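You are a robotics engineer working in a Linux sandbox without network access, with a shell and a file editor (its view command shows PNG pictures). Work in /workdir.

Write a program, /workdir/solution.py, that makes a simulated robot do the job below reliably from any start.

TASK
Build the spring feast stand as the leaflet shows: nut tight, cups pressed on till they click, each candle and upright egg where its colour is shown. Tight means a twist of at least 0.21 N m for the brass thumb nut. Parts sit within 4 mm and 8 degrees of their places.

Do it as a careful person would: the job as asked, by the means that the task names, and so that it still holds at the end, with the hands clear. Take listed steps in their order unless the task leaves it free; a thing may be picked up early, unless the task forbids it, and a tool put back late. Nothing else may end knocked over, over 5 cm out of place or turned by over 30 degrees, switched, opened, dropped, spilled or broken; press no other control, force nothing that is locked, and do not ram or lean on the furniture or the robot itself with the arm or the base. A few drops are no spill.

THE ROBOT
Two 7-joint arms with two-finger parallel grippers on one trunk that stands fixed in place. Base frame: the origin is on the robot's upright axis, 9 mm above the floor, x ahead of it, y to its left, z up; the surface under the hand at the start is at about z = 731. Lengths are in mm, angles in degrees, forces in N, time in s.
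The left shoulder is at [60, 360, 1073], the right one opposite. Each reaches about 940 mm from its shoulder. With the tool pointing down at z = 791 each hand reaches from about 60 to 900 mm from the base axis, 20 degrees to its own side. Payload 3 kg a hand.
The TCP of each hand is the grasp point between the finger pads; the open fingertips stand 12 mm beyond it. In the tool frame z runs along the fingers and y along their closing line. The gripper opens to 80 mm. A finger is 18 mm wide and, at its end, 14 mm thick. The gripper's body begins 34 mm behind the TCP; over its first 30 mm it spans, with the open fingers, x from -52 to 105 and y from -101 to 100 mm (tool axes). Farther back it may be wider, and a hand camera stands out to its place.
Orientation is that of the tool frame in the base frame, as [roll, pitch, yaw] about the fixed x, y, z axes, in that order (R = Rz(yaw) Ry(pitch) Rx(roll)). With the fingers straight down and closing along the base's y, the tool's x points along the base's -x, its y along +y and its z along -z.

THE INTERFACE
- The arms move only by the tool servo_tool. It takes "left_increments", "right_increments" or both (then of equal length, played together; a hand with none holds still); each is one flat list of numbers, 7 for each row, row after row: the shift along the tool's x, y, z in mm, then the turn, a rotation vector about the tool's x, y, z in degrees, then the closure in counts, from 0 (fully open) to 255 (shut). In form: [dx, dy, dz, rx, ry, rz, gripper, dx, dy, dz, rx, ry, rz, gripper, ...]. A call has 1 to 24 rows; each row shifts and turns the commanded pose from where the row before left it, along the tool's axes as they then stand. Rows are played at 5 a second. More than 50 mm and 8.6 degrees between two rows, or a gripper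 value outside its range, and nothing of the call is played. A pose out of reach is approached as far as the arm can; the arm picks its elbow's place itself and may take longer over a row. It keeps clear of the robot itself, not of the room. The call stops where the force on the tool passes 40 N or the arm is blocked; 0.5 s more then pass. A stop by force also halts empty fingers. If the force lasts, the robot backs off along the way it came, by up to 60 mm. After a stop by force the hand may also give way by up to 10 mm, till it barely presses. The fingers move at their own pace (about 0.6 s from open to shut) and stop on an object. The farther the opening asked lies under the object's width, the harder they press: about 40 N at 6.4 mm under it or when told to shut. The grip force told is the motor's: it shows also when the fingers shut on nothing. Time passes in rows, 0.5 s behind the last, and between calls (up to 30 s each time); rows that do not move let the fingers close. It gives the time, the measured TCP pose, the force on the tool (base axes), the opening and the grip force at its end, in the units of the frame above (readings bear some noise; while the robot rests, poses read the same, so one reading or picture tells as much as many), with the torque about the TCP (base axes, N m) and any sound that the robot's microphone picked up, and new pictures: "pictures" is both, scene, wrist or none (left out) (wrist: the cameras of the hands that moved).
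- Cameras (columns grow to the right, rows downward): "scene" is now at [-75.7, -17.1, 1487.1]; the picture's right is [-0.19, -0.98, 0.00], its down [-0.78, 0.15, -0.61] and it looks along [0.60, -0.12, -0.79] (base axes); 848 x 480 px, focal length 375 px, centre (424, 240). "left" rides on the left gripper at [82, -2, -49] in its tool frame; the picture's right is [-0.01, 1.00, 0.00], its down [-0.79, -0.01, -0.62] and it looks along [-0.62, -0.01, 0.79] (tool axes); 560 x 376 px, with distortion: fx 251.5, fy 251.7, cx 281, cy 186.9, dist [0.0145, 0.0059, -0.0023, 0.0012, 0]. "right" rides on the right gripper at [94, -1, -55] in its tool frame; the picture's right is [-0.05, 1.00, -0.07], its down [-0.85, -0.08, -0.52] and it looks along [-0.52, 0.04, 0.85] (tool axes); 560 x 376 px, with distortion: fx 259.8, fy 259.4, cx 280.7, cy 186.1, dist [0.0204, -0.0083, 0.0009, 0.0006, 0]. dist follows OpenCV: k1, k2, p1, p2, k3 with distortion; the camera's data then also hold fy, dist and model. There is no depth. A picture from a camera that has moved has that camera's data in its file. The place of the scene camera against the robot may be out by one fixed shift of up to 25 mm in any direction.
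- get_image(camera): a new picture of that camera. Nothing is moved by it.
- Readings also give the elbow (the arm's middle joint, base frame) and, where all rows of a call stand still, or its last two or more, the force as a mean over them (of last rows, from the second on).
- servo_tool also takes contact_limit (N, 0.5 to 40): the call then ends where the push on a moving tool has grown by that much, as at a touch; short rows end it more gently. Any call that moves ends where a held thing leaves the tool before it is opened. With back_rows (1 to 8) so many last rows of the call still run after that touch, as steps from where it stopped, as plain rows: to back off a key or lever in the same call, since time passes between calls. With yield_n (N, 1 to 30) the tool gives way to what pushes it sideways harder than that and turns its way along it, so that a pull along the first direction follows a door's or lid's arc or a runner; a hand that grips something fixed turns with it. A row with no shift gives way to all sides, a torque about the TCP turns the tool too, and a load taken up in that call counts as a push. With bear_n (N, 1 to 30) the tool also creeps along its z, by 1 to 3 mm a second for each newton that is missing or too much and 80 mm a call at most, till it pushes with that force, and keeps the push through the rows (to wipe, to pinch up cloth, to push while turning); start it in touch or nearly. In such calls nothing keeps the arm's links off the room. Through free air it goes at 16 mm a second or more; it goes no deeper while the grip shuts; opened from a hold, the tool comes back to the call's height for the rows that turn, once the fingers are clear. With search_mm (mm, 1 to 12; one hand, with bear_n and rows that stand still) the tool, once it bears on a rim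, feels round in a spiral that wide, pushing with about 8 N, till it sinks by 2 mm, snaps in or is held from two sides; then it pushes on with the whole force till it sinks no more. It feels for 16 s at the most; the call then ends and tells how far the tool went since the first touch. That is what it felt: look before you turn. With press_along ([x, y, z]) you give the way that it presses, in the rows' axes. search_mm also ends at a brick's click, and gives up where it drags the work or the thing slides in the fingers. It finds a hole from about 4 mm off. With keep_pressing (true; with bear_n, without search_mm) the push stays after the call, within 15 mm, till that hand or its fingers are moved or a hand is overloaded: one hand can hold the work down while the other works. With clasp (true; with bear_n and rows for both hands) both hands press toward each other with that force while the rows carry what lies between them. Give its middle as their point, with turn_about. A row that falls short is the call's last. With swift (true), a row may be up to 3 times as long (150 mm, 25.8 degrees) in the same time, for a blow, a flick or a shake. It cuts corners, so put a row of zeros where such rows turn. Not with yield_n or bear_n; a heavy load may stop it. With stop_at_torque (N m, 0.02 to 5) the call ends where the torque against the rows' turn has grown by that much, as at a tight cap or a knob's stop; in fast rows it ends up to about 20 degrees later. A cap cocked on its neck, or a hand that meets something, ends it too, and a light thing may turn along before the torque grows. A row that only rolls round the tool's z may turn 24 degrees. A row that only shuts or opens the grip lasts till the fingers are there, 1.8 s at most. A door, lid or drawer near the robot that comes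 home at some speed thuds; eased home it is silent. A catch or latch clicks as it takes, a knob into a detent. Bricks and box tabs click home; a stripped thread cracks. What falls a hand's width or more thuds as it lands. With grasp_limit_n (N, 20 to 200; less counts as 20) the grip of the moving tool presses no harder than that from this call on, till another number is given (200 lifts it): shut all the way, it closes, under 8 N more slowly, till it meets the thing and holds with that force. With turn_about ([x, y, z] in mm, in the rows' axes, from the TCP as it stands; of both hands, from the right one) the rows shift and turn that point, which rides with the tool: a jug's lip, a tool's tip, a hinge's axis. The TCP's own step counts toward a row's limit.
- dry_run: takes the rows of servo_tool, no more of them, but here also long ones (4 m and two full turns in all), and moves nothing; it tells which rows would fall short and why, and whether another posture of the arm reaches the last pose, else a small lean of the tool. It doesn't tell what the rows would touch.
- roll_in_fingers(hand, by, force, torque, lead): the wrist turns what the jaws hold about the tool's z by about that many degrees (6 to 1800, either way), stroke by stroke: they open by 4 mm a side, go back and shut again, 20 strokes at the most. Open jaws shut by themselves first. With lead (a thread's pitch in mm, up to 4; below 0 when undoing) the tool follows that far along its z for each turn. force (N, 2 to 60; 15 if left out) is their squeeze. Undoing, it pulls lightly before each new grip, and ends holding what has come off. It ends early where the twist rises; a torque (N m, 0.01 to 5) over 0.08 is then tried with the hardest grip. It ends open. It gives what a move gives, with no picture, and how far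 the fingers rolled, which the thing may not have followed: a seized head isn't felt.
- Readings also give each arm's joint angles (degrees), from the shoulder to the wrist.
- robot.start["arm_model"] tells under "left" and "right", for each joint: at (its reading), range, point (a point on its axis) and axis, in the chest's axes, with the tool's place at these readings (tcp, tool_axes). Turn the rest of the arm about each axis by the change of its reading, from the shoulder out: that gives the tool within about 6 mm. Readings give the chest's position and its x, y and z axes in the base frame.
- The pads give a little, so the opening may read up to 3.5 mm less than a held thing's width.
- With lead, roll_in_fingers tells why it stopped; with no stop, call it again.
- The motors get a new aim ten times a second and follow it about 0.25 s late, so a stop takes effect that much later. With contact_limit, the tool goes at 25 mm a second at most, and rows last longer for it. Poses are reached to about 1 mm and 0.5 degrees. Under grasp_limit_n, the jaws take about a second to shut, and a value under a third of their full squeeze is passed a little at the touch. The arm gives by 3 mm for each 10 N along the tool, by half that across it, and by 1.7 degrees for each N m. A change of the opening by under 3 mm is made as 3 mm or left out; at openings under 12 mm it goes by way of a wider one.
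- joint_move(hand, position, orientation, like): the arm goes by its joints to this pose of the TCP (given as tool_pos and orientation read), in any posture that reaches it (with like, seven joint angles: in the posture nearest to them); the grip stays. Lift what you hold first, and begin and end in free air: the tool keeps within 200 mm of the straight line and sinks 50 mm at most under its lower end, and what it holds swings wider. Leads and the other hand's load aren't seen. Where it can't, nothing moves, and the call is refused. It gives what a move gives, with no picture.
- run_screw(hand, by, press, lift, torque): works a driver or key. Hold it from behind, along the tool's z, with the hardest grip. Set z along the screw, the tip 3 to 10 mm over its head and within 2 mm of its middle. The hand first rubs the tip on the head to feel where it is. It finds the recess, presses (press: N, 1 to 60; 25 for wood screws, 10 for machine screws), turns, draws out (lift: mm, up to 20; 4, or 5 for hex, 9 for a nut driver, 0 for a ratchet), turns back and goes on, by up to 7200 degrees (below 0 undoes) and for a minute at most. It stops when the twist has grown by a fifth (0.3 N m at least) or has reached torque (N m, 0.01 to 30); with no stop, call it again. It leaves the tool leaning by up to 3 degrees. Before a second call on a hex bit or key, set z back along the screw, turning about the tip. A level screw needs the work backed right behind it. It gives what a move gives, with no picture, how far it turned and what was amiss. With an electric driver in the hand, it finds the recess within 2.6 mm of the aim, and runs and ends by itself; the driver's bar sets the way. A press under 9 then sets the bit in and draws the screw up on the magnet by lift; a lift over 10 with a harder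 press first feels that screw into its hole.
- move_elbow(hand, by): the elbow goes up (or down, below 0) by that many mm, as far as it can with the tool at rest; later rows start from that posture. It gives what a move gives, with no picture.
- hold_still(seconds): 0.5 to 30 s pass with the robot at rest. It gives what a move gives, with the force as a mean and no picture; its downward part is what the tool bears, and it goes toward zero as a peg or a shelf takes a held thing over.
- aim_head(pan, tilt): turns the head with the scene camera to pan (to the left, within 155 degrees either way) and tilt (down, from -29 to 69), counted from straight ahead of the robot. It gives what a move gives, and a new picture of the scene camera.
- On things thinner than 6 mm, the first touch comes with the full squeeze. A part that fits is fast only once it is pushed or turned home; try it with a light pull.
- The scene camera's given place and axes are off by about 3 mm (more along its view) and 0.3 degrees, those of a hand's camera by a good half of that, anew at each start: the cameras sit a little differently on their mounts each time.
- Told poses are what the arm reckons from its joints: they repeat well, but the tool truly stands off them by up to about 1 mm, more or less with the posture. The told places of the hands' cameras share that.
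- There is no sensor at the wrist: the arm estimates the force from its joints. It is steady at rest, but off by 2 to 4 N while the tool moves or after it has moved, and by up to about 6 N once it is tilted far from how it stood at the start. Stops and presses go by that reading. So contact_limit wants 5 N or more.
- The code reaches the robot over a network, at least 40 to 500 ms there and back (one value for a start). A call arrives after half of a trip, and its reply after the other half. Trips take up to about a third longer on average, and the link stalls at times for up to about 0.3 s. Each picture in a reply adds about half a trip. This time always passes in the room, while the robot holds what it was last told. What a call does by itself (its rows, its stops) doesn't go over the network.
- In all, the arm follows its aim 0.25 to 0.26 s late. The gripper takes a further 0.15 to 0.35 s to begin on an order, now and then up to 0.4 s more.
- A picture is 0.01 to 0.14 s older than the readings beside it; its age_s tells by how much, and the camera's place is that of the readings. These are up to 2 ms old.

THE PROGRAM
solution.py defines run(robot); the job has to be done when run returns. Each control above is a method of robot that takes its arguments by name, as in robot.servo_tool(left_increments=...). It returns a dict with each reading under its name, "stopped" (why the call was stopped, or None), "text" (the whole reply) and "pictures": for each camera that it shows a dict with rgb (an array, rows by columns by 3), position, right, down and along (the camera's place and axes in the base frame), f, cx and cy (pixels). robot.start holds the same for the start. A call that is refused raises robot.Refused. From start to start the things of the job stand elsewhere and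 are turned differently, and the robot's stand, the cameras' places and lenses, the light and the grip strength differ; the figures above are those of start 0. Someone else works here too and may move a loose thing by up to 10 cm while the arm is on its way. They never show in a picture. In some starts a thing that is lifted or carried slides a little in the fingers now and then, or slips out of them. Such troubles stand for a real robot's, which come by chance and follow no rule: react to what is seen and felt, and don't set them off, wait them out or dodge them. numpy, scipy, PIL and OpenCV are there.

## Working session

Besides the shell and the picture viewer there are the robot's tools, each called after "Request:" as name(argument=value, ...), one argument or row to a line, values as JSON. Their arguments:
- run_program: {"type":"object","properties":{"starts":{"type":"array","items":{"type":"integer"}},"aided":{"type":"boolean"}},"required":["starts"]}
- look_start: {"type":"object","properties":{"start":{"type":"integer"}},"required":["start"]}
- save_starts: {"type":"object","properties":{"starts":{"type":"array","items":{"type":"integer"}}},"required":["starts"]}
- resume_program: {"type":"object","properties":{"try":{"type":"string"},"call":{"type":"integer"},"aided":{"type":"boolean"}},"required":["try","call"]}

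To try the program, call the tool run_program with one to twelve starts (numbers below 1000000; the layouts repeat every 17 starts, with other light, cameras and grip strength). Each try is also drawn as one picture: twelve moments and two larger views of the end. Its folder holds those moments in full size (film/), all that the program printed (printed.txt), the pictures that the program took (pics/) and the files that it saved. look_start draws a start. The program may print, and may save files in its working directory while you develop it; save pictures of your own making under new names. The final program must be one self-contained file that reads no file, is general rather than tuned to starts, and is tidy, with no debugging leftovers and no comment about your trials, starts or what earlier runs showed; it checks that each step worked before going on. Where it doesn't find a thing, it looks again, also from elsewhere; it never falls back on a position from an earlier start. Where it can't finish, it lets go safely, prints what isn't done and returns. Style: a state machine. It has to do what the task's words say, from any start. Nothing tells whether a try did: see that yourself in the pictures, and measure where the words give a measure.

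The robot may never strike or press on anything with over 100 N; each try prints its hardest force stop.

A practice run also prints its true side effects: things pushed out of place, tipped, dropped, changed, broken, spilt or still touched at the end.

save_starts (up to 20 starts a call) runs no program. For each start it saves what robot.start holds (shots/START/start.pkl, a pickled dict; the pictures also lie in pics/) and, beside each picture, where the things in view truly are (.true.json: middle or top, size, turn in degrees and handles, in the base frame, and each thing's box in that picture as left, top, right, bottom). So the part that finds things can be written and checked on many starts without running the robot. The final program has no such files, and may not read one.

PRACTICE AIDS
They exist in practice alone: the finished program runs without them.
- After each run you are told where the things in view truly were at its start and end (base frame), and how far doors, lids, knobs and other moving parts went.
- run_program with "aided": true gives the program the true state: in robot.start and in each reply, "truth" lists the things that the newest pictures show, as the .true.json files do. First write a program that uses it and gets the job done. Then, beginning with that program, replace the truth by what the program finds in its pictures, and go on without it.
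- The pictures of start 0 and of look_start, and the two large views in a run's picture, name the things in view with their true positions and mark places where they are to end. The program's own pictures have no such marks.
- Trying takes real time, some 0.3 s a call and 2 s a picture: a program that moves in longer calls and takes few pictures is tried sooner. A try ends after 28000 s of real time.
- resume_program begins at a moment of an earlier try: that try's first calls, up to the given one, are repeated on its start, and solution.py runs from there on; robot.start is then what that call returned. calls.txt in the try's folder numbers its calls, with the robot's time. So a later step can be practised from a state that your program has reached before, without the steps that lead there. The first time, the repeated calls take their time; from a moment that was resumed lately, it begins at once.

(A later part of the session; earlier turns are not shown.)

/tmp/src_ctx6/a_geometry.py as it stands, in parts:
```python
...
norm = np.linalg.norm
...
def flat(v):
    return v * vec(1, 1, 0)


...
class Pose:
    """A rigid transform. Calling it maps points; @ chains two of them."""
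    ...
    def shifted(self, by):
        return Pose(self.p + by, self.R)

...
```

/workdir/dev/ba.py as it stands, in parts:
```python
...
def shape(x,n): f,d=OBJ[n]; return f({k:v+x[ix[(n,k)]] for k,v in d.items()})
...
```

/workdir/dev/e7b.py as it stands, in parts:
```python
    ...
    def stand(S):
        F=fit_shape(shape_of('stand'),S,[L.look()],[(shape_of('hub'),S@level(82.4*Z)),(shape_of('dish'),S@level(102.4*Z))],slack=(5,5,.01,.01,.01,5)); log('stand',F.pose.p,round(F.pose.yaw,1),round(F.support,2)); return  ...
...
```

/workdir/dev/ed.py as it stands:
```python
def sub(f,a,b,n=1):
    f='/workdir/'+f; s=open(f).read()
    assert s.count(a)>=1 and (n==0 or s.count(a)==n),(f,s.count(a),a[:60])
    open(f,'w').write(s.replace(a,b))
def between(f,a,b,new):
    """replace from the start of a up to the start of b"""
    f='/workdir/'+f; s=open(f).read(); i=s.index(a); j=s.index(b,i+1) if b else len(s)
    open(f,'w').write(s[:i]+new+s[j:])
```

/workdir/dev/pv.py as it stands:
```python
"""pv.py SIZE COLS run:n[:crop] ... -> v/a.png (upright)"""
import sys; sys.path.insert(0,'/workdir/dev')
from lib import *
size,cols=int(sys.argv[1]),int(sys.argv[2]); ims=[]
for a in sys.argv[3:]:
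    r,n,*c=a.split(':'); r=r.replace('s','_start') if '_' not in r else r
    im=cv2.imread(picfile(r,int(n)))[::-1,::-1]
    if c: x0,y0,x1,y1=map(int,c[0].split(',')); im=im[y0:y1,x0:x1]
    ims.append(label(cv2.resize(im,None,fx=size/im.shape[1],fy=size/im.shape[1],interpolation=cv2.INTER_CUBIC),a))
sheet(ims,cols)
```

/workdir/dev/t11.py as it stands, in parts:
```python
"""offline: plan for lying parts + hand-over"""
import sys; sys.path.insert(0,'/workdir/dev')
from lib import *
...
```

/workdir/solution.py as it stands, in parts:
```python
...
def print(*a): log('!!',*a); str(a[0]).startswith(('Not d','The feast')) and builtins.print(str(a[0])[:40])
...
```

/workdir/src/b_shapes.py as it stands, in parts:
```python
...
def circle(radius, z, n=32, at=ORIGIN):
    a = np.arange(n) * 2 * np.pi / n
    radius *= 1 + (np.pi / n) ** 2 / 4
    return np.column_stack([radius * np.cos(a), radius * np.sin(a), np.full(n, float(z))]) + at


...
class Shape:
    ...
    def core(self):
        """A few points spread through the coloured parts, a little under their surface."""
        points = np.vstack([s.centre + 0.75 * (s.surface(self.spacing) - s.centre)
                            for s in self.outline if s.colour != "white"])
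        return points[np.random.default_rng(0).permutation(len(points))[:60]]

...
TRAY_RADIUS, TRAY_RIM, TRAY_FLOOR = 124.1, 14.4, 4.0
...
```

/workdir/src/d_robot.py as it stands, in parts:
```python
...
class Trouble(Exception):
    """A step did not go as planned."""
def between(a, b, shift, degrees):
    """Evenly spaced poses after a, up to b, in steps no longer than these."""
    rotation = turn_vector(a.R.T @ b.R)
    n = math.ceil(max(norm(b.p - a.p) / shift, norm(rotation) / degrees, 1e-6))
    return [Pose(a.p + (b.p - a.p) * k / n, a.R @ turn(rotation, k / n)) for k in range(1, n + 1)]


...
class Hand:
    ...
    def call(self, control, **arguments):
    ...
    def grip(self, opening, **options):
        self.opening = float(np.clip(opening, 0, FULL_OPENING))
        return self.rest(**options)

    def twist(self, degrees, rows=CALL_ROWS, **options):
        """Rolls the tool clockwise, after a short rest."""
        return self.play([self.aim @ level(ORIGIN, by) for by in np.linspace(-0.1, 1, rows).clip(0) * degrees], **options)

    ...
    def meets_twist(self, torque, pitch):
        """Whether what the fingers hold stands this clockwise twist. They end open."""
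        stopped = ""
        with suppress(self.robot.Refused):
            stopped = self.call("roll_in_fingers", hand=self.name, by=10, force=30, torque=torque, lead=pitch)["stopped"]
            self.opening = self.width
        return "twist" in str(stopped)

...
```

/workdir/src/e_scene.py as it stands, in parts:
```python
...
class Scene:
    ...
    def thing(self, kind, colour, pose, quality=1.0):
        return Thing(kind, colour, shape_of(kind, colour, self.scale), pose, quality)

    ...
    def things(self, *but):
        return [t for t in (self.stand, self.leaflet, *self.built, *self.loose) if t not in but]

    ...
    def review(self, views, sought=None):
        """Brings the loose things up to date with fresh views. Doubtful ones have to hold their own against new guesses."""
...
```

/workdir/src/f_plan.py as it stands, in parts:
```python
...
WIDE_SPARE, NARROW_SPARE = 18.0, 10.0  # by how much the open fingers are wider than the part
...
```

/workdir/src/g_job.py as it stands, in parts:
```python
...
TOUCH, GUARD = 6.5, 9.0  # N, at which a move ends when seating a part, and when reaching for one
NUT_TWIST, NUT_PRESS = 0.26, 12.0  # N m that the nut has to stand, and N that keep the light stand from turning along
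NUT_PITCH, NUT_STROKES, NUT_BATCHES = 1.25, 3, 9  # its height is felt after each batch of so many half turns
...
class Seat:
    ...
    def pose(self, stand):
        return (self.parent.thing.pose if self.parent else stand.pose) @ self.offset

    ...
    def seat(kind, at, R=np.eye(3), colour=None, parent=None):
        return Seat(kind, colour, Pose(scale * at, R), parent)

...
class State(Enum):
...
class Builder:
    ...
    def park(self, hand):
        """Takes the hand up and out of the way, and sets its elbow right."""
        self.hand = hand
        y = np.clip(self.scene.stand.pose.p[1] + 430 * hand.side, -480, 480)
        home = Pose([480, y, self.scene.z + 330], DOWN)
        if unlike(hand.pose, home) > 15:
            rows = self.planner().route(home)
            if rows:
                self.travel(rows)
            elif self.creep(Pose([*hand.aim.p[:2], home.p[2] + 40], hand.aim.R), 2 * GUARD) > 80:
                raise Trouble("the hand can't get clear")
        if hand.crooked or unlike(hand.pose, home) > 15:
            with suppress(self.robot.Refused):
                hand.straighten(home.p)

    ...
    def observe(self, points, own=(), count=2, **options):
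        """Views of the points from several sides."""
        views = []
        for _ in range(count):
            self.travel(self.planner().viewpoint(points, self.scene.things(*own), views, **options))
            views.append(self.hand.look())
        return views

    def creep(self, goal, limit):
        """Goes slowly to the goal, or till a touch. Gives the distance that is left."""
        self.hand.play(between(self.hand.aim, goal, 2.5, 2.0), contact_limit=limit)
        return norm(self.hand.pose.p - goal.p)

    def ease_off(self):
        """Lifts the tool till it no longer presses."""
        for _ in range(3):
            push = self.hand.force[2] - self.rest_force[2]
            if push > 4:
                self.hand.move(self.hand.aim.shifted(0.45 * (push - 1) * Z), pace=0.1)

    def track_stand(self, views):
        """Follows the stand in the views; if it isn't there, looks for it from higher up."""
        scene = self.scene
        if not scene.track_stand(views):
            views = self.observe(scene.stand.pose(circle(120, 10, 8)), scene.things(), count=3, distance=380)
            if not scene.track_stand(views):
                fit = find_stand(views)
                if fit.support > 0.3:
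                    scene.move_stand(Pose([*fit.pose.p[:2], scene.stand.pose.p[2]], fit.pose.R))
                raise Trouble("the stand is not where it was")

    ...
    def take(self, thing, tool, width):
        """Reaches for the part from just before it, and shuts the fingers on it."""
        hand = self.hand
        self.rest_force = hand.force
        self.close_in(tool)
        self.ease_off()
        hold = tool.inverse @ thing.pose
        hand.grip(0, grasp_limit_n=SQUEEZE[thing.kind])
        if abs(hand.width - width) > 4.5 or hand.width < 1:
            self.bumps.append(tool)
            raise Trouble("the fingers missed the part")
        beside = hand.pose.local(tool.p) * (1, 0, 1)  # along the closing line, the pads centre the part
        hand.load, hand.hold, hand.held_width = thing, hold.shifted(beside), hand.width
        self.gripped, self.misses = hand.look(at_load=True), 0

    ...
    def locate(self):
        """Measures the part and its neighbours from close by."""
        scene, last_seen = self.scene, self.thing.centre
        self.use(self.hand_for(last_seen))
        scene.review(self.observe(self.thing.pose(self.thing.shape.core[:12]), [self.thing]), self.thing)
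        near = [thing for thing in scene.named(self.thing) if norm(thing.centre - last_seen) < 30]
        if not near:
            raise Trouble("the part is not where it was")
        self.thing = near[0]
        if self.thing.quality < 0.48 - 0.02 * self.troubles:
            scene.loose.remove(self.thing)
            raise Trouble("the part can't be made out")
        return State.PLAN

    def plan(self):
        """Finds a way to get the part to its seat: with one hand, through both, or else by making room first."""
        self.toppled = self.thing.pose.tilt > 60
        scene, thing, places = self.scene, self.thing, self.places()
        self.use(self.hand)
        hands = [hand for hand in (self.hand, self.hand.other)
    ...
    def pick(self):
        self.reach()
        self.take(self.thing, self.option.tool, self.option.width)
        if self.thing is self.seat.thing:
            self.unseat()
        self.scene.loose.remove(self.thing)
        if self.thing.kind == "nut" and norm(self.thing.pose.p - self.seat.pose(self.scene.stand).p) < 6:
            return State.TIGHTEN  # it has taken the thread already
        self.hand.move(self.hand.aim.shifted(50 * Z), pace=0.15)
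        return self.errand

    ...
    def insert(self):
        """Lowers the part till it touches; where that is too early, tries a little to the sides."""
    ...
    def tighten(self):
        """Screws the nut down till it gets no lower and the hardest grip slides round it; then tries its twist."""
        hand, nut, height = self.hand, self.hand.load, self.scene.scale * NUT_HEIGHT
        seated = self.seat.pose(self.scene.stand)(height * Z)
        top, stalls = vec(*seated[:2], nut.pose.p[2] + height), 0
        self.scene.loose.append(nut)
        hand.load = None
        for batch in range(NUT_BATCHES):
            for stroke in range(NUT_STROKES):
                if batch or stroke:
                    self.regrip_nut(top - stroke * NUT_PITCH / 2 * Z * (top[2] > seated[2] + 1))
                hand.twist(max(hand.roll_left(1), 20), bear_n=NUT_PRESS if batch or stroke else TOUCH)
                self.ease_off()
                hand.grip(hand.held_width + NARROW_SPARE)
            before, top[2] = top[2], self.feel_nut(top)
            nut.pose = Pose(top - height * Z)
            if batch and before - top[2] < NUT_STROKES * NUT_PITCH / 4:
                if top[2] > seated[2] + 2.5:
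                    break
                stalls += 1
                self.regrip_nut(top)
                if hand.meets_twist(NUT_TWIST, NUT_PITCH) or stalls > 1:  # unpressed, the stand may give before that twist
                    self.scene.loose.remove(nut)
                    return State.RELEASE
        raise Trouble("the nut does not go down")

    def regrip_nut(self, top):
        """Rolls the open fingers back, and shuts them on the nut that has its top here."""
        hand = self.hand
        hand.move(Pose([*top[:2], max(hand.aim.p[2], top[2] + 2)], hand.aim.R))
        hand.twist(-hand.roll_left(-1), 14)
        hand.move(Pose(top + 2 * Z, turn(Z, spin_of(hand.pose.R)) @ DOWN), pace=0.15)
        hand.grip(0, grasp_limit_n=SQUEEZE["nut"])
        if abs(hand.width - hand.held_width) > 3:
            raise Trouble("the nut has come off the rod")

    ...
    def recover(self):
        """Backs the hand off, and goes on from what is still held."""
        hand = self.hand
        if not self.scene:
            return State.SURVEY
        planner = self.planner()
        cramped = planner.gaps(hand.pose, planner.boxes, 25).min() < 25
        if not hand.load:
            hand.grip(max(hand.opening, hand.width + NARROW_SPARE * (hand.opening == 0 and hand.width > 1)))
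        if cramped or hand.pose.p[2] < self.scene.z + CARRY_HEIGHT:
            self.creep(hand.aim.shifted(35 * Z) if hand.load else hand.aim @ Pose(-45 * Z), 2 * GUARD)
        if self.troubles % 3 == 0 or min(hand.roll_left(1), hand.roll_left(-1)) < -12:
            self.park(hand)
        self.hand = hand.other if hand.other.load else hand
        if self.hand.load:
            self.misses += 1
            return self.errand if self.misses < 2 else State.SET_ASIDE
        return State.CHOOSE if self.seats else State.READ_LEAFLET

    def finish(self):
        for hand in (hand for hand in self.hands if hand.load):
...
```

```bash
cd /workdir && grep '#49[2-5] \|#51[0-9] \|#52[0-6] ' runs/032_start60/log.txt | cut -c4-190; grep -n -A16 'def meets_twist' src/d_robot.py; for r in runs/030_* runs/032_*; do echo ${r##*_} $(grep ' roll_ ' $r/log.txt | cut -d' ' -f4,18,19,26-40 | cut -c1-90); done
```

```text
#492 l roll_ 0 by=10 force=30 torque=0.26 lead=1.25 (540.9 -144.0 864.9) F(-1 -0 0) M 0.02 w 38.9 j3 12 j7 7 {'fingers rolled': '10.0', 'strokes': '1'}
#493 l servo 1 (540.9 -144.0 864.9) F(-1 -0 0) M 0.02 w 38.9 j3 12 j7 7 
#494 l servo 14 (540.8 -143.4 864.9) F(-2 -0 0) M 0.07 w 38.9 j3 -3 j7 86 
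#495 l servo 1 (541.0 -143.2 864.7) F(-2 -0 -1) M -0.03 w 38.9 j3 -4 j7 86 
#510 l servo 1 (540.4 -144.1 864.5) F(-1 0 -1) M 0.04 w 35.5 j3 -1 j7 77 
#511 l servo 1 grasp_=200 (540.6 -144.0 864.9) F(-0 -1 -1) M 0.08 w 25.0 j3 -1 j7 77 
#512 l servo 24 bear_n=12.0 (542.2 -144.6 861.5) F(-0 1 0) M -0.14 w 0.0 j3 28 j7 -66 {'stopped': 'stopped in row 21 (left hand): the held thing left'}
#513 l servo 1 (541.8 -145.1 861.8) F(-2 -2 0) M -0.11 w 30.9 j3 28 j7 -66 
#514 l servo 3 (541.0 -143.6 877.7) F(-1 0 -0) M 0.0 w 35.0 j3 28 j7 -67 
#515 l servo 1 (541.1 -143.7 877.7) F(-1 0 -0) M 0.03 w 13.9 j3 28 j7 -67 
#516 l servo 15 contac=6.5 (540.9 -143.8 874.6) F(-0 1 -0) M 0.09 w 13.9 j3 28 j7 -67 {'stopped': 'stopped in row 13 (left hand): the force on the to'}
#517 l servo 8 bear_n=6.5 (541.1 -144.0 874.6) F(0 1 6) M 0.08 w 14.3 j3 28 j7 -67 
#518 l servo 1 (541.3 -144.0 874.6) F(-1 1 4) M -0.02 w 13.9 j3 28 j7 -67 
#519 l servo 1 (540.4 -143.5 874.7) F(-0 -0 0) M 0.06 w 14.1 j3 28 j7 -67 
#520 l servo 1 (540.6 -143.5 875.8) F(-0 -0 -0) M 0.04 w 35.0 j3 28 j7 -67 
#521 l servo 1 (541.4 -143.9 875.5) F(0 0 0) M 0.03 w 35.0 j3 28 j7 -67 
#522 l servo 14 (541.4 -143.6 874.9) F(0 -0 -1) M -0.06 w 35.0 j3 -1 j7 80 
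#523 l servo 2 (541.1 -144.5 872.9) F(-1 2 13) M 0.12 w 35.5 j3 -1 j7 81 
#524 l servo 1 grasp_=200 (543.2 -147.1 874.6) F(3 -4 14) M 0.11 w 0.0 j3 -1 j7 81 
OVER nut #524 t1617
#525 l servo 1 (543.1 -147.1 874.6) F(3 -4 14) M 0.11 w 0.0 j3 -1 j7 81 
#526 l servo 18 contac=18.0 (540.8 -143.9 909.5) F(-2 1 -1) M -0.02 w 0.0 j3 -1 j7 81 
OSE nut #526 t1624
ATE nut #526 t1624
143:    def meets_twist(self, torque, pitch):
144-        """Whether what the fingers hold stands this clockwise twist. They end open."""
145-        stopped = ""
146-        with suppress(self.robot.Refused):
147-            stopped = self.call("roll_in_fingers", hand=self.name, by=10, force=30, torque=torque, lead=pitch)["stopped"]
148-            self.opening = self.width
149-        return "twist" in str(stopped)
150-
151-    @property
152-    def crooked(self):
153-        """Whether the elbow has drifted far to one side."""
154-        return abs(self.joints[2]) > 40
155-
156-    def straighten(self, position):
157-        """Goes by the joints to a position in free air, fingers down and elbow up."""
158-        self.call("joint_move", hand=self.name, position=position.tolist(), orientation=[180.0, 0.0, 180.0], like=EASY_POSTURE)
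159-
start37 #478 M -0.05 {'stopped': 'the twist at the wrist rose to the torque asked fo', 'fingers ro
start38 #464 M -0.14 {'fingers rolled': '10.0', 'strokes': '1'} #496 M -0.02 {'stopped': 'the twist at the wrist rose to the torque asked fo', 'fingers ro
start40 #386 M 0.11 {'fingers rolled': '10.0', 'strokes': '1'} #418 M -0.01 {'fingers rolled': '10.0', 'strokes': '1'}
start41 #407 M 0.3 {'fingers rolled': '10.0', 'strokes': '2'} #439 M 0.07 {'fingers rolled': '10.0', 'strokes': '2'}
start44 #572 M 0.11 {'fingers rolled': '10.0', 'strokes': '1'} #604 M 0.05 {'fingers rolled': '10.0', 'strokes': '1'}
start52 #443 M 0.28 {'stopped': 'the twist at the wrist rose to the torque asked fo', 'fingers rol
start53 #389 M 0.0 {'stopped': 'the twist at the wrist rose to the torque asked fo', 'stops so far
start56
start46
start47 #433 M 0.03 {'fingers rolled': '10.0', 'strokes': '1'} #467 M -0.16 {'fingers rolled': '10.0', 'strokes': '1'}
start49 #510 M -0.07 {'stopped': 'the twist at the wrist rose to the torque asked fo', 'fingers ro
start50 #533 M 0.14 {'fingers rolled': '10.0', 'strokes': '1'} #566 M 0.18 {'stopped': 'the twist at the wrist rose to the torque asked fo', 'fingers rol
start51 #473 M 0.17 {'fingers rolled': '10.0', 'strokes': '2'} #507 M 0.0 {'fingers rolled': '10.0', 'strokes': '1'}
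start59 #409 M 0.07 {'fingers rolled': '10.0', 'strokes': '1'} #442 M -0.02 {'fingers rolled': '10.0', 'strokes': '2'}
start60 #492 M 0.02 {'fingers rolled': '10.0', 'strokes': '1'}
start62 #470 M 0.07 {'stopped': 'the twist at the wrist rose to the torque asked fo', 'fingers rol
start65 #577 M 0.17 {'fingers rolled': '10.0', 'strokes': '1'} #610 M 0.13 {'fingers rolled': '10.0', 'strokes': '1'}
start73
```

```bash
cd /workdir && grep -v '^   #' runs/032_start51/log.txt | awk '/^PICK nut/{f=1} f' | head -36 | cut -c1-150
```

```text
PICK nut #293 t818
  fit57 r15 [297] d (-0.8 0.2 -0.0) rot (-0.0 1.1 0.1) sup 0.87 len 294
ALIGN nut #301 t833
!! align (nut): the nut slipped out of the fingers
RECOVER nut #302 t837
CHOOSE nut #303 t838
SEARCH nut #303 t838
CHOOSE nut #313 t856
LOCATE nut #313 t856
PLAN nut #317 t863
  = nut (448.4 285.9 746.7) tilt 0.0 q 0.58 err(0.4 -0.1 0.7) tilt 0/0 dyaw -0 | ALIGN cost 35 lean 0 spin -11
PICK nut #317 t864
  fit58 r15 [320] d (-0.2 0.2 -0.0) rot (0.0 0.5 -0.4) sup 0.91 len 295
ALIGN nut #324 t876
  hold nut ref 323 q 0.87 0.91 prior err(0.1 -0.7 -0.7) tilt 0/0 dyaw 0
  fit59 r137 [326, 328] d (0.1 -0.1 -0.0) rot (0.0 -0.0 -0.0) sup 0.70 len 2218
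  fit60 r31 [326, 328] d (-0.7 0.1 -0.0) rot (-0.0 -0.0 -0.0) sup 0.41 len 55
INSERT nut #329 t886
TIGHTEN nut #332 t894
  twist top 868.20 over seat 5.10 
  twist top 866.40 over seat 3.30 
  twist top 864.20 over seat 1.10 
  twist top 862.20 over seat -0.90 
  twist top 862.40 over seat -0.70 
  twist top 862.30 over seat -0.80 
RELEASE nut #507 t1539
VERIFY nut #509 t1541
  fit61 r137 [510] d (-1.0 -0.7 -0.0) rot (-0.0 0.0 0.2) sup 0.12 len 1086
  fit62 r137 [510] d (-11.6 -1.8 -0.0) rot (0.0 0.0 -13.0) sup 0.54 len 1119
  sight nut fit63 True q0.97 off (-0.3 -0.1 -0.8) ideal (-0.3 -0.1 -0.8) tilt 0.3 err(-0.2 -0.4 0.6) tilt 0/0 dyaw -0
CHOOSE nut #510 t1542
VERIFY red egg #510 t1542
  fit64 r137 [511] d (-0.2 -0.1 -0.0) rot (-0.0 0.0 -0.3) sup 0.65 len 980
  sight red egg fit65 True q0.00 off (1.2 -0.6 1.9) ideal (1.2 -0.6 1.9) tilt 2.2 err(1.0 -0.3 3.0) tilt 2/0 dyaw 0
  fit66 r137 [513, 515] d (0.8 -0.2 -0.0) rot (0.0 -0.0 1.1) sup 0.54 len 1802
  sight red egg fit67 True q0.68 off (5.0 -3.5 1.7) ideal (5.0 -3.5 1.7) tilt 11.5 err(-0.1 -0.3 2.3) tilt 12/0 dyaw 0
```

```bash
cd /workdir; ls runs/032_start47/state04*; grep '#46[5-9] \|#47[01] ' runs/032_start47/log.txt | cut -c4-130; cat > /tmp/exp.py <<'E'
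import numpy as np
def run(robot):
    def show(tag):
        T=robot.get_image(camera='left').get('truth') or []
        n=[x for x in T if 'thumb' in x['name']]; t=[x for x in T if 'stand' in x['name']]
        print(tag, n and t and ((n[0]['yaw']-t[0]['yaw']+180)%360-180, t[0]['yaw'], t[0]['centre'][:2]))
    def roll(by,torque,force=30):
        r=robot.roll_in_fingers(hand='left',by=by,force=force,torque=torque,lead=1.25*np.sign(by))
        show(f"by{by} T{torque} F{force}: {str(r['stopped'])[4:22]} r{r.get('fingers rolled')} s{r.get('strokes')}")
    show('start')
    roll(25,0.22); roll(25,0.26); roll(25,0.32); roll(-60,1.0); roll(90,0.1); roll(30,0.21); roll(25,0.26); roll(25,0.32); roll(25,0.45)
E
cp /tmp/exp.py solution.py
```

```text
runs/032_start47/state0470_choose.pkl
runs/032_start47/state0475_plan.pkl
runs/032_start47/state0482_align.pkl
runs/032_start47/state0490_press.pkl
runs/032_start47/state0498_choose.pkl
#465 l servo 2 (552.3 -120.7 881.0) F(2 0 1) M -0.04 w 37.6 j3 1 j7 76 
#466 l servo 1 grasp_=200 (552.4 -120.9 881.0) F(1 0 2) M 0.09 w 27.2 j3 1 j7 76 
#467 l roll_ 0 by=10 force=30 torque=0.26 lead=1.25 (552.2 -121.0 880.8) F(0 0 -0) M -0.16 w 42.4 j3 3 j7 67 {'fingers rolled':
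EASE nut #467 t1548
#468 l servo 1 (552.2 -121.0 880.9) F(0 0 -0) M -0.17 w 37.2 j3 3 j7 67 
#469 l servo 6 (552.3 -121.0 921.6) F(1 -0 -2) M -0.24 w 37.2 j3 3 j7 67 
IFY nut #469 t1551
#470 pic
OSE nut #470 t1552
ATE cup #470 t1552
#471 l servo 13 (481.7 310.1 1073.4) F(0 -1 -0) M -0.23 w 37.2 j3 -11 j7 10 
```

Request:
resume_program(
  try="032_start47",
  call=467,
  aided=true,
)

```text
start 47: the program ran to its end; ended at 1069 s after 19 calls; force stops 0; side effects: the hand isn't clear of kh dish; picture: runs/033_start47/film.png
truly, at the start (base frame, mm): copper feast stand middle [551.0, -121.0, 810.0], turned -97.0 degrees; walnut hub block middle [422.0, 200.0, 763.0], turned -163.0 degrees; copper top dish middle [475.0, 324.0, 767.0], turned 132.0 degrees; ribboned wheat pot middle [370.0, -64.0, 788.0], turned -4.0 degrees; brass candle arm middle [681.0, 213.0, 767.0], turned -105.0 degrees; red feast candle middle [616.0, -425.0, 796.0], turned 131.0 degrees; red wooden egg middle [490.0, -609.0, 770.0], turned 119.0 degrees; brass candle arm middle [626.0, 391.0, 758.0], turned 174.0 degrees; blue feast candle middle [589.0, -363.0, 796.0], turned -13.0 degrees; blue wooden egg middle [308.0, -497.0, 770.0], turned 33.0 degrees; brass candle arm middle [625.0, 252.0, 767.0], turned -148.0 degrees; green feast candle middle [578.0, -522.0, 796.0], turned 35.0 degrees; green wooden egg middle [503.0, -388.0, 781.0], turned 123.0 degrees; brass candle arm middle [547.0, 140.0, 767.0], turned 113.0 degrees; yellow feast candle middle [594.0, -314.0, 796.0], turned -29.0 degrees; yellow wooden egg middle [508.0, -457.0, 781.0], turned -45.0 degrees
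truly, at the end (base frame, mm): copper feast stand middle [552.0, -121.0, 810.0], turned -97.0 degrees; walnut hub block middle [552.0, -121.0, 839.0], turned 174.0 degrees; copper top dish middle [551.0, -121.0, 864.0], turned 106.0 degrees; ribboned wheat pot middle [370.0, -64.0, 788.0], turned -4.0 degrees; brass candle arm middle [493.0, -115.0, 848.0], turned 174.0 degrees; red feast candle middle [616.0, -426.0, 796.0], turned 131.0 degrees; red wooden egg middle [620.0, -68.0, 777.0], turned 122.0 degrees; brass candle arm middle [546.0, -180.0, 848.0], turned -96.0 degrees; blue feast candle middle [590.0, -363.0, 796.0], turned -13.0 degrees; blue wooden egg middle [499.0, -53.0, 777.0], turned 124.0 degrees; brass candle arm middle [611.0, -128.0, 848.0], turned -6.0 degrees; green feast candle middle [578.0, -523.0, 796.0], turned 35.0 degrees; green wooden egg middle [484.0, -174.0, 777.0], turned 108.0 degrees; brass candle arm middle [558.0, -62.0, 848.0], turned 84.0 degrees; yellow feast candle middle [594.0, -315.0, 796.0], turned -29.0 degrees; yellow wooden egg middle [605.0, -189.0, 777.0], turned -45.0 degrees
start []
by25 T0.22 F30: twist at the wrist r1.0 s2 []
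by25 T0.26 F30: twist at the wrist r1.0 s2 []
by25 T0.32 F30:  r25.0 s1 []
by-60 T1.0 F30:  r-60.0 s1 []
by90 T0.1 F30: twist at the wrist r0.0 s2 []
by30 T0.21 F30: twist at the wrist r2.0 s2 []
by25 T0.26 F30: twist at the wrist r1.0 s2 []
by25 T0.32 F30:  r25.0 s1 []
by25 T0.45 F30:  r25.0 s2 []
```

```bash
cd /workdir; cat > /tmp/e.py <<'E'
import sys; sys.path.insert(0,'/workdir/dev')
from ed import *
f='src/d_robot.py'
between(f,'''    def meets_twist(''','''    @property
    def crooked''','''    def meets_twist(self, torque, pitch):
        """Whether what the fingers hold stands this clockwise twist. They end open."""
        with suppress(self.robot.Refused):
            for _ in range(2):  # the wrist's reading is rough, and may miss the rise
                stopped = self.call("roll_in_fingers", hand=self.name, by=6, force=30, torque=torque, lead=pitch)["stopped"]
                self.opening = self.width
                if "twist" in str(stopped):
                    return True
        return False

''')
f='src/g_job.py'
sub(f,"NUT_TWIST, NUT_PRESS = 0.26, 12.0","NUT_TWIST, NUT_PRESS = 0.23, 12.0")
sub(f,'''                self.ease_off()
                hand.grip(hand.held_width + NARROW_SPARE)
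            before, top[2]''','''                self.ease_off()
                if hand.width < hand.held_width - 3:
                    raise Trouble("the nut has left the fingers")
                hand.grip(hand.held_width + NARROW_SPARE)
            before, top[2]''')
sub(f,'''            if batch and before - top[2] < NUT_STROKES * NUT_PITCH / 4:
                if top[2] > seated[2] + 2.5:
                    break
                stalls += 1
''','''            stalled, down = before - top[2] < NUT_STROKES * NUT_PITCH / 4, top[2] < seated[2] + 2.5
            if stalled and batch and not down:
                break
            if stalled and down:
                stalls += 1
''')
sub(f,'raise Trouble("the nut has come off the rod")','raise Trouble("the fingers missed the nut")')
sub(f,'''        scene.review(self.observe(self.thing.pose(self.thing.shape.core[:12]), [self.thing]), self.thing)
''','''        views = self.observe(self.thing.pose(self.thing.shape.core[:12]), [self.thing])
        if norm(flat(last_seen - scene.stand.pose.p)) < TRAY_RADIUS:
            self.track_stand(views)
        scene.review(views, self.thing)
''')
E
python3 /tmp/e.py; ./mk "RESUME='/workdir/runs/032_start60/state0524_recover.pkl'
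STOP=lambda s,n: n=='locate' and s.seat.kind=='cup'"; grep -B5 'met something' runs/032_start60/log.txt | grep -v 'pic$\|^--\|^!!' | cut -c1-150 | head -16; grep '= arm' runs/032_start60/log.txt | cut -c1-150
```

```text
   #208 l servo 1 (708.0 84.9 891.9) F(-1 -1 1) M 0.04 w 30.9 j3 25 j7 -40 
   #209 l servo 22 (634.3 42.4 783.2) F(-1 -1 0) M 0.02 w 30.9 j3 27 j7 -110 
  fit39 r44 [210] d (-0.0 0.1 0.6) rot (0.5 -0.8 0.0) sup 0.97 len 664
   #211 l servo 11 contac=9.0 (638.2 43.5 761.6) F(-2 -0 2) M 0.06 w 30.9 j3 26 j7 -110 {'stopped': 'stopped in row 11 (left hand): the force on the t
   #219 l servo 1 (706.6 86.0 894.5) F(-0 -0 -0) M -0.09 w 30.9 j3 27 j7 -39 
   #220 l servo 20 (643.2 43.0 784.5) F(0 0 0) M -0.02 w 30.9 j3 37 j7 -125 
  fit40 r44 [221] d (0.1 0.0 0.8) rot (0.2 -1.3 0.2) sup 0.73 len 704
   #222 l servo 13 contac=9.0 (641.2 43.7 759.4) F(-0 0 -0) M -0.13 w 30.9 j3 36 j7 -124 {'stopped': 'stopped in row 13 (left hand): the force on the 
   #230 l servo 24 (643.0 37.1 866.2) F(-0 0 -2) M 0.05 w 38.9 j3 22 j7 -92 
   #231 l servo 7 (634.1 42.2 782.6) F(-0 0 1) M -0.04 w 38.9 j3 21 j7 -113 
  fit41 r44 [232] d (-0.1 0.3 0.1) rot (0.4 -0.1 -0.1) sup 0.93 len 672
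   #233 l servo 11 contac=9.0 (637.5 42.4 761.0) F(-2 -0 2) M 0.07 w 38.9 j3 20 j7 -113 {'stopped': 'stopped in row 11 (left hand): the force on the t
   #242 l servo 1 (673.5 111.4 931.0) F(0 -1 1) M -0.05 w 38.9 j3 34 j7 8 
   #243 l servo 24 (643.9 44.1 783.4) F(-1 -1 1) M -0.13 w 38.9 j3 52 j7 -117 
  fit42 r44 [244] d (-0.1 0.1 0.1) rot (0.4 -0.1 0.1) sup 0.80 len 712
   #245 l servo 12 contac=9.0 (642.2 44.2 759.7) F(-2 -0 0) M 0.02 w 38.9 j3 50 j7 -116 {'stopped': 'stopped in row 12 (left hand): the force on the t
  = arm (365.0 26.1 752.5) tilt 6.6 q 0.86 err(0.0 -0.9 0.5) tilt 7/6 dyaw 0 | ALIGN cost 42 lean 7 spin -89
  = arm (815.9 234.1 752.7) tilt 6.7 q 0.88 err(0.9 -0.9 0.7) tilt 7/6 dyaw -0 | ALIGN cost 40 lean 7 spin -45
  = arm (713.5 -23.8 752.4) tilt 6.4 q 0.81 err(0.5 -0.8 0.4) tilt 6/6 dyaw -0 | ALIGN cost 34 lean 6 spin -66
  = arm (674.5 55.6 745.0) tilt 88.9 q 0.81 err(0.5 -1.4 0.0) tilt 89/90 dyaw -1 | HAND_OVER cost 146 lean 10 spin -171
  = arm (674.5 55.6 745.3) tilt 89.8 q 0.79 err(0.5 -1.4 0.3) tilt 90/90 dyaw -1 | HAND_OVER cost 178 lean 5 spin -172
  = arm (674.4 55.4 744.5) tilt 90.6 q 0.78 err(0.4 -1.6 -0.5) tilt 91/90 dyaw -0 | HAND_OVER cost 188 lean 10 spin -172
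  = arm (674.6 55.7 744.9) tilt 89.4 q 0.78 err(0.6 -1.3 -0.1) tilt 89/90 dyaw -1 | HAND_OVER cost 234 lean 5 spin -172
  = arm (674.5 55.8 744.5) tilt 89.4 q 0.75 err(0.5 -1.2 -0.5) tilt 89/90 dyaw -0 | SET_ASIDE cost 115 lean 5 spin 9
  = arm (675.3 353.0 745.2) tilt 89.0 q 0.83 err(0.3 -1.0 0.2) tilt 89/90 dyaw -0 | HAND_OVER cost 91 lean 10 spin 90
```

Request:
resume_program(
  try="032_start60",
  call=524,
  aided=true,
)

```text
start 60: the program ran to its end; ended at 1167 s after 82 calls; force stops 0; side effects: none; picture: runs/034_start60/film.png
truly, at the start (base frame, mm): copper feast stand middle [540.0, -142.0, 800.0], turned -82.0 degrees; walnut hub block middle [441.0, 178.0, 757.0], turned 76.0 degrees; copper top dish middle [489.0, 277.0, 760.0], turned -125.0 degrees; ribboned wheat pot middle [503.0, 63.0, 788.0], turned 0.0 degrees; brass candle arm middle [713.0, -23.0, 752.0], turned -66.0 degrees; red feast candle middle [595.0, -382.0, 787.0], turned 43.0 degrees; red wooden egg middle [398.0, -570.0, 763.0], turned -136.0 degrees; brass candle arm middle [674.0, 57.0, 745.0], turned -171.0 degrees; blue feast candle middle [602.0, -346.0, 787.0], turned 162.0 degrees; blue wooden egg middle [679.0, -366.0, 763.0], turned -85.0 degrees; brass candle arm middle [815.0, 235.0, 752.0], turned 135.0 degrees; green feast candle middle [556.0, -476.0, 787.0], turned 65.0 degrees; green wooden egg middle [504.0, -392.0, 773.0], turned -124.0 degrees; brass candle arm middle [365.0, 27.0, 752.0], turned -89.0 degrees; yellow feast candle middle [542.0, -540.0, 787.0], turned 32.0 degrees; yellow wooden egg middle [492.0, -454.0, 773.0], turned 121.0 degrees
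truly, at the end (base frame, mm): copper feast stand middle [525.0, -151.0, 800.0], turned -113.0 degrees; walnut hub block middle [525.0, -152.0, 827.0], turned 66.0 degrees; copper top dish middle [526.0, -152.0, 849.0], turned 171.0 degrees; ribboned wheat pot middle [504.0, 63.0, 788.0], turned 0.0 degrees; brass candle arm middle [503.0, -202.0, 835.0], turned -114.0 degrees; red feast candle middle [595.0, -383.0, 787.0], turned 43.0 degrees; red wooden egg middle [599.0, -122.0, 770.0], turned -132.0 degrees; brass candle arm middle [547.0, -102.0, 835.0], turned 66.0 degrees; blue feast candle middle [601.0, -347.0, 787.0], turned 162.0 degrees; blue wooden egg middle [496.0, -78.0, 770.0], turned 110.0 degrees; brass candle arm middle [475.0, -130.0, 835.0], turned 156.0 degrees; green feast candle middle [556.0, -476.0, 787.0], turned 65.0 degrees; green wooden egg middle [451.0, -181.0, 770.0], turned 145.0 degrees; brass candle arm middle [575.0, -174.0, 835.0], turned -24.0 degrees; yellow wooden egg middle [555.0, -225.0, 770.0], turned 163.0 degrees; brass thumb nut middle [525.0, -151.0, 855.0], turned -126.0 degrees
Not done: cup, cup, cup, cup, pot, blue
```

```bash
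cd /workdir && grep -v '^   #.*servo\|pic$' runs/034_start60/log.txt | head -24 | cut -c1-170; grep 'bear_n=12' runs/034_start60/log.txt | cut -c4-90;  python3 dev/pv.py 450 2 032s60:210 032s60:232
```

```text
RECOVER nut #524 t1349
CHOOSE nut #526 t1357
LOCATE nut #526 t1357
  fit0 r129 [529, 531] d (-1.6 2.7 -0.0) rot (0.0 0.0 -0.5) sup 0.17 len 1960
  fit1 r129 [529, 531] d (-14.7 -8.9 0.0) rot (0.0 0.0 -13.9) sup 0.57 len 2072
!! locate (nut): the part can't be made out
RECOVER nut #531 t1375
CHOOSE nut #532 t1380
VERIFY red egg #532 t1380
  fit2 r129 [533] d (-0.6 0.4 -0.0) rot (0.0 0.0 0.3) sup 0.74 len 1030
  sight red egg fit3 True q0.79 off (-0.2 -1.1 0.0) ideal (-0.2 -1.1 0.0) tilt 3.4 err(-1.5 0.0 0.1) tilt 3/4 dyaw 0
CHOOSE red egg #533 t1380
VERIFY blue egg #533 t1380
  fit4 r129 [534] d (0.0 -0.1 -0.0) rot (0.0 0.0 -0.1) sup 0.74 len 1028
  sight blue egg fit5 True q0.00 off (0.5 1.8 0.7) ideal (0.5 1.8 0.7) tilt 1.6 err(-1.4 -0.1 0.8) tilt 2/0 dyaw 0
  fit6 r129 [536, 538] d (1.6 -0.2 0.0) rot (-0.0 0.0 0.6) sup 0.62 len 3228
  sight blue egg fit7 True q0.75 off (6.8 -1.2 2.8) ideal (6.8 -1.2 2.8) tilt 15.5 err(0.2 -1.4 2.0) tilt 16/0 dyaw -0
CHOOSE blue egg #538 t1387
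VERIFY green egg #538 t1387
  fit8 r129 [539] d (-0.2 0.1 0.0) rot (-0.0 -0.0 -0.0) sup 0.63 len 1742
  sight green egg fit9 True q0.79 off (0.7 -1.4 0.1) ideal (0.7 -1.4 0.1) tilt 5.0 err(1.4 -1.6 0.1) tilt 5/1 dyaw -0
CHOOSE green egg #539 t1388
VERIFY yellow egg #539 t1388
  fit10 r129 [540] d (-0.0 0.0 0.0) rot (-0.0 -0.0 -0.0) sup 0.63 len 1738
#581 r servo 24 bear_n=12.0 (527.7 -148.5 863.0) F(0 4 12) M 0.16 w 25.0 j3 -4 j7 84 
#588 r servo 24 bear_n=12.0 (527.3 -152.6 862.0) F(1 0 11) M 0.47 w 25.3 j3 -5 j7 82 
```

View /workdir/v/a.png

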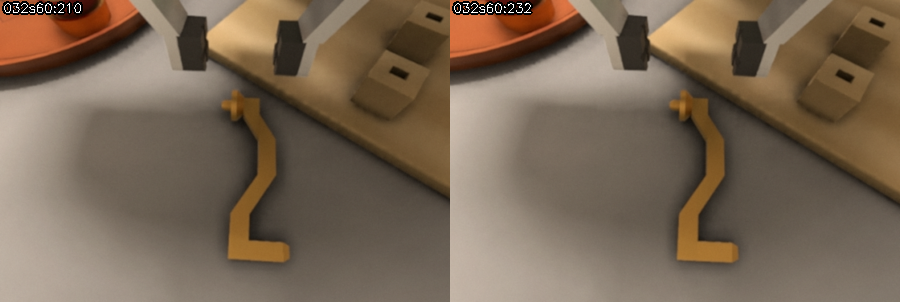

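```bash
cd /workdir && grep -v '^   #.*servo\|pic$' runs/034_start60/log.txt | tail -n +28 | grep -v '^CHOOSE\|^RECOVER' | head -24 | cut -c1-150; awk '/^PICK nut/{f=1} f' runs/034_start60/log.txt | grep '^   #' | head -18 | cut -c4-150
```

```text
LOCATE nut #545 t1400
  fit12 r129 [548, 550] d (-1.5 -0.6 -0.0) rot (0.0 -0.0 -0.6) sup 0.53 len 2058
PLAN nut #550 t1411
  = nut (526.4 -152.1 859.1) tilt 170.3 q 0.66  | HAND_OVER cost 59 lean 10 spin -65
PICK nut #550 t1413
  fit13 r15 [553] d (-1.2 1.5 0.0) rot (0.0 0.1 -0.1) sup 0.69 len 122
!! pick (nut): the nut slipped out of the fingers
SEARCH nut #559 t1432
LOCATE nut #563 t1455
  fit14 r129 [565, 567] d (0.6 0.7 0.0) rot (-0.0 0.0 0.8) sup 0.25 len 2102
  fit15 r129 [565, 567] d (0.6 0.7 0.0) rot (-0.0 -0.0 -8.8) sup 0.50 len 2056
PLAN nut #567 t1476
  = nut (526.4 -151.9 855.7) tilt 0.0 q 0.77  | ALIGN cost 43 lean 0 spin -7
PICK nut #567 t1477
  fit16 r15 [570] d (0.8 -0.2 -0.0) rot (0.0 0.0 -0.1) sup 0.70 len 108
TIGHTEN nut #573 t1486
  twist top 862.90 over seat -0.42 
   #602 r roll_ 0 by=6 force=30 torque=0.23 lead=1.25 (525.4 -152.3 864.7) F(-1 -1 0) M -0.02 w 39.8 j3 20 j7 -103 {'fingers rolled': '6.0', 'strokes'
   #603 r roll_ 0 by=6 force=30 torque=0.23 lead=1.25 (524.8 -152.2 864.6) F(-0 0 -1) M -0.02 w 38.6 j3 19 j7 -98 {'stopped': 'the twist at the wrist 
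RELEASE nut #603 t1641
VERIFY nut #605 t1643
  fit17 r129 [606] d (-0.4 0.4 0.0) rot (0.0 -0.0 0.1) sup 0.29 len 1137
  fit18 r129 [606] d (-0.7 0.3 0.0) rot (-0.0 -0.0 -8.9) sup 0.58 len 1014
  sight nut fit19 True q0.88 off (-0.2 -0.0 -0.4) ideal (-0.2 -0.0 -0.4) tilt 0.5 
#551 r servo 1 (550.5 -97.8 915.5) F(-1 -1 -2) M 0.02 w 35.9 j3 14 j7 24 
#552 r servo 15 (523.8 -147.2 891.7) F(1 -2 -1) M 0.0 w 35.9 j3 3 j7 105 
#553 pic
#554 r servo 11 contac=9.0 (525.1 -150.7 865.4) F(-0 -2 -2) M 0.01 w 35.9 j3 2 j7 107 
#555 r servo 1 grasp_=200 (525.2 -150.7 865.6) F(-0 -2 -1) M 0.08 w 25.0 j3 2 j7 106 
#556 pic
#557 r servo 8 (526.0 -150.3 893.4) F(-0 0 -3) M -0.05 w 0.0 j3 3 j7 105 {'stopped': 'stopped in row 5 (right hand): the held thing left'}
#558 r servo 1 (526.0 -150.3 893.2) F(-1 -0 -2) M -0.03 w 0.0 j3 3 j7 105 
#559 r servo 19 contac=18.0 (522.9 -143.3 938.4) F(0 -0 -1) M -0.03 w 0.0 j3 4 j7 103 
#560 r servo 12 (478.1 -198.8 941.1) F(0 1 -1) M 0.11 w 0.0 j3 1 j7 21 
#561 pic
#562 r servo 6 (511.2 -72.5 939.8) F(-0 -0 -0) M -0.04 w 0.0 j3 7 j7 64 
#563 pic
#564 r servo 6 (573.9 -99.2 939.1) F(-0 -0 -0) M 0.04 w 0.0 j3 7 j7 29 
#565 pic
#566 r servo 5 (529.4 -209.9 912.0) F(-1 -1 -1) M 0.02 w 0.0 j3 4 j7 18 
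#567 pic
#568 r servo 1 (529.4 -209.2 912.5) F(-1 -1 -1) M 0.02 w 36.0 j3 4 j7 18 
```

```bash
cd /workdir && cat > /tmp/e.py <<'E'
import sys; sys.path.insert(0,'/workdir/dev')
from ed import *
f='src/g_job.py'
sub(f,'''        if self.thing.kind == "nut" and norm(self.thing.pose.p - self.seat.pose(self.scene.stand).p) < 6:
            return State.TIGHTEN  # it has taken the thread already
''','''        if self.on_rod(self.thing):
            high = self.thing.pose.p[2] > self.seat.pose(self.scene.stand).p[2] + 5
            if not high or self.creep(self.hand.aim.shifted(8 * Z), TOUCH) > 1:  # it has taken the thread already
                return State.TIGHTEN
''')
sub(f,'''            raise Trouble("the part can't be made out")
        return State.PLAN
''','''            raise Trouble("the part can't be made out")
        if self.on_rod(self.thing):
            self.thing.pose = Pose(self.thing.centre - self.thing.shape.centre)
        return State.PLAN

    def on_rod(self, thing):
        return thing.kind == "nut" and norm(flat(thing.centre - self.scene.stand.pose.p)) < 6
''')
E
python3 /tmp/e.py; n=$(grep -n -m1 'fell short' runs/032_start49/log.txt | cut -d: -f1); head -$((n+3)) runs/032_start49/log.txt | tail -18 | grep -v 'pic$' | cut -c1-215; grep '= nut\|hold nut' runs/032_start{49,50,65}/log.txt | cut -c15-190
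```

```text
  fit68 r18 [575] d (0.1 0.1 0.0) rot (-0.1 0.0 0.0) sup 0.82 len 296
   #576 r servo 13 contac=9.0 (316.4 -42.6 762.4) F(-2 -2 1) M -0.12 w 37.1 j3 5 j7 34 
   #577 r servo 1 grasp_=200 (316.4 -42.6 762.3) F(-2 -2 1) M -0.12 w 18.2 j3 5 j7 34 
   #579 r servo 8 (316.0 -42.9 811.7) F(-1 -0 -1) M -0.12 w 18.2 j3 12 j7 29 
ALIGN cup #579 t1805
   #580 r servo 12 (508.7 182.9 917.1) F(-1 -2 1) M -0.09 w 18.2 j3 14 j7 26 
   #582 r servo 18 (478.8 245.3 1156.2) F(0 -0 0) M -0.08 w 18.2 j3 15 j7 32 {'right hand out of reach, ': 'row 10 (row 10: the arm would meet the other arm; '}
  posture from [ 40.  38.  14.  87. -10.  57.  26.] pred [ 51.  37.  11.  89. -25.  40.  45.] real [ 46.  28.  15.  71. -14.  72.  32.] min j6 40 max j4 89 rows 18
   #583 r servo 12 (478.9 245.6 1156.2) F(0 0 0) M -0.05 w 18.2 j3 15 j7 32 {'right hand out of reach, ': 'row 1 (row 1: the arm would meet the other arm; sh'}
  posture from [ 46.  28.  15.  71. -14.  72.  32.] pred [ 50.  37.  11.  89. -25.  40.  45.] real [ 46.  28.  15.  71. -14.  72.  32.] min j6 40 max j4 89 rows 12
   #584 r servo 18 (479.4 246.4 1155.9) F(-1 -1 1) M -0.05 w 18.2 j3 15 j7 32 {'right hand out of reach, ': 'row 3 (row 3: the arm would meet the other arm; sh'}
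  posture from [ 46.  28.  15.  71. -14.  72.  32.] pred [ 50.  37.  11.  89. -25.  40.  45.] real [ 46.  28.  15.  70. -14.  72.  32.] min j6 40 max j4 89 rows 18
!! align (cup): the hand fell short of its goal
RECOVER cup #584 t1824
ALIGN cup #584 t1824
   #585 r servo 8 (506.0 183.4 916.1) F(-1 1 -0) M -0.21 w 18.2 j3 14 j7 26 
49/log.txt:  = nut (318.7 274.6 748.7) tilt 40.0 q 0.69 err(-0.3 -0.4 -1.3) tilt 40/41 dyaw -0 | ALIGN cost 76 lean 40 spin -122
49/log.txt:  hold nut ref 297 q 0.99 0.95 prior err(-1.5 1.5 0.8) tilt 0/1 dyaw -0
49/log.txt:  hold nut ref 297 q 0.99 0.32 0.96 0.97 0.95 0.91 0.36 0.96 prior err(-2.6 1.0 1.2) tilt 0/0 dyaw 0
50/log.txt:  = nut (404.7 181.3 738.1) tilt 0.0 q 0.85 err(-0.3 -0.7 0.1) tilt 0/0 dyaw 0 | ALIGN cost 43 lean 0 spin -39
50/log.txt:  = nut (434.4 107.1 737.8) tilt 0.0 q 0.81 err(-0.6 0.1 -0.2) tilt 0/0 dyaw -0 | ALIGN cost 30 lean 0 spin -5
50/log.txt:  hold nut ref 384 q 1.00 0.94 prior 
65/log.txt:  = nut (538.0 375.0 758.0) tilt 0.0 q 0.63  | ALIGN cost 23 lean 0 spin -44
65/log.txt:  = nut (444.5 353.7 759.3) tilt 7.6 q 0.66  | ALIGN cost 22 lean 8 spin 36
65/log.txt:  hold nut ref 409 q 0.91 0.76 prior 
```

```bash
cd /workdir && cat > /tmp/e.py <<'E'
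import sys; sys.path.insert(0,'/workdir/dev')
from ed import *
f='src/g_job.py'
sub(f,"430 * hand.side, -480, 480)","430 * hand.side, -600, 600)")
sub(f,'''        self.hand = hand.other if hand.other.load else hand
        if self.hand.load:
''','''        self.hand = hand.other if hand.other.load else hand
        if self.troubles % 4 == 0:  # what is known of the stand and its surroundings may be wrong
            views = self.overlook()
            self.track_stand(views)
            self.scene.review(views)
        if self.hand.load:
''')
sub(f,'''            views = self.observe(scene.stand.pose(circle(120, 10, 8)), scene.things(), count=3, distance=380)
''','''            views = self.overlook()
''')
sub(f,'''    def creep(self''','''    def overlook(self):
        """Views of the stand and its surroundings from high up."""
        return self.observe(self.scene.stand.pose(circle(120, 10, 8)), self.scene.things(), count=3, distance=380)

    def creep(self''')
E
python3 /tmp/e.py; cat dev/t12.py | head -30; time python3 dev/t12.py 032s73 032s51 030s52 032s47 2>&1 | cut -c1-220
```

```text
"""survey regression: python3 dev/t12.py run... ; compares with the run's own survey"""
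exec(open('dev/lib.py').read())
import re, collections
def diff(loose):
    c=collections.Counter(str(t) for t in loose); w={(f'{b} {a}' if b else a):n for a,b,n in PARTS}
    return {k:c[k]-n for k,n in w.items() if c[k]!=n}
for run in sys.argv[1:]:
    run=run.replace('s','_start'); B=state(run,0)
    ns=[int(x) for x in re.findall(r'#(\d+) pic',open(f'runs/{run}/log.txt').read())][:8]
    V=[handview(run,n,B,80) for n in ns]; t0=time.time(); S=Scene(V); S.detect(V)
    print(run,'was',diff(B.scene.loose),'now',diff(S.loose),'%.0fs'%(time.time()-t0),flush=True)
032_start73 was {'yellow egg': -1, 'yellow candle': 1} now {'yellow egg': -1, 'yellow candle': 1} 42s
032_start51 was {} now {} 20s
030_start52 was {} now {} 30s
032_start47 was {} now {} 18s
real	1m49.735s
user	1m50.992s
sys	0m0.354s
```

```bash
cd /workdir; rm -rf /tmp/src_ctx8; cp -r src /tmp/src_ctx8; ./mk ""; df -h /workdir | tail -1
```

```text
/dev/vda        252G  5.9G   76G   8% /
```

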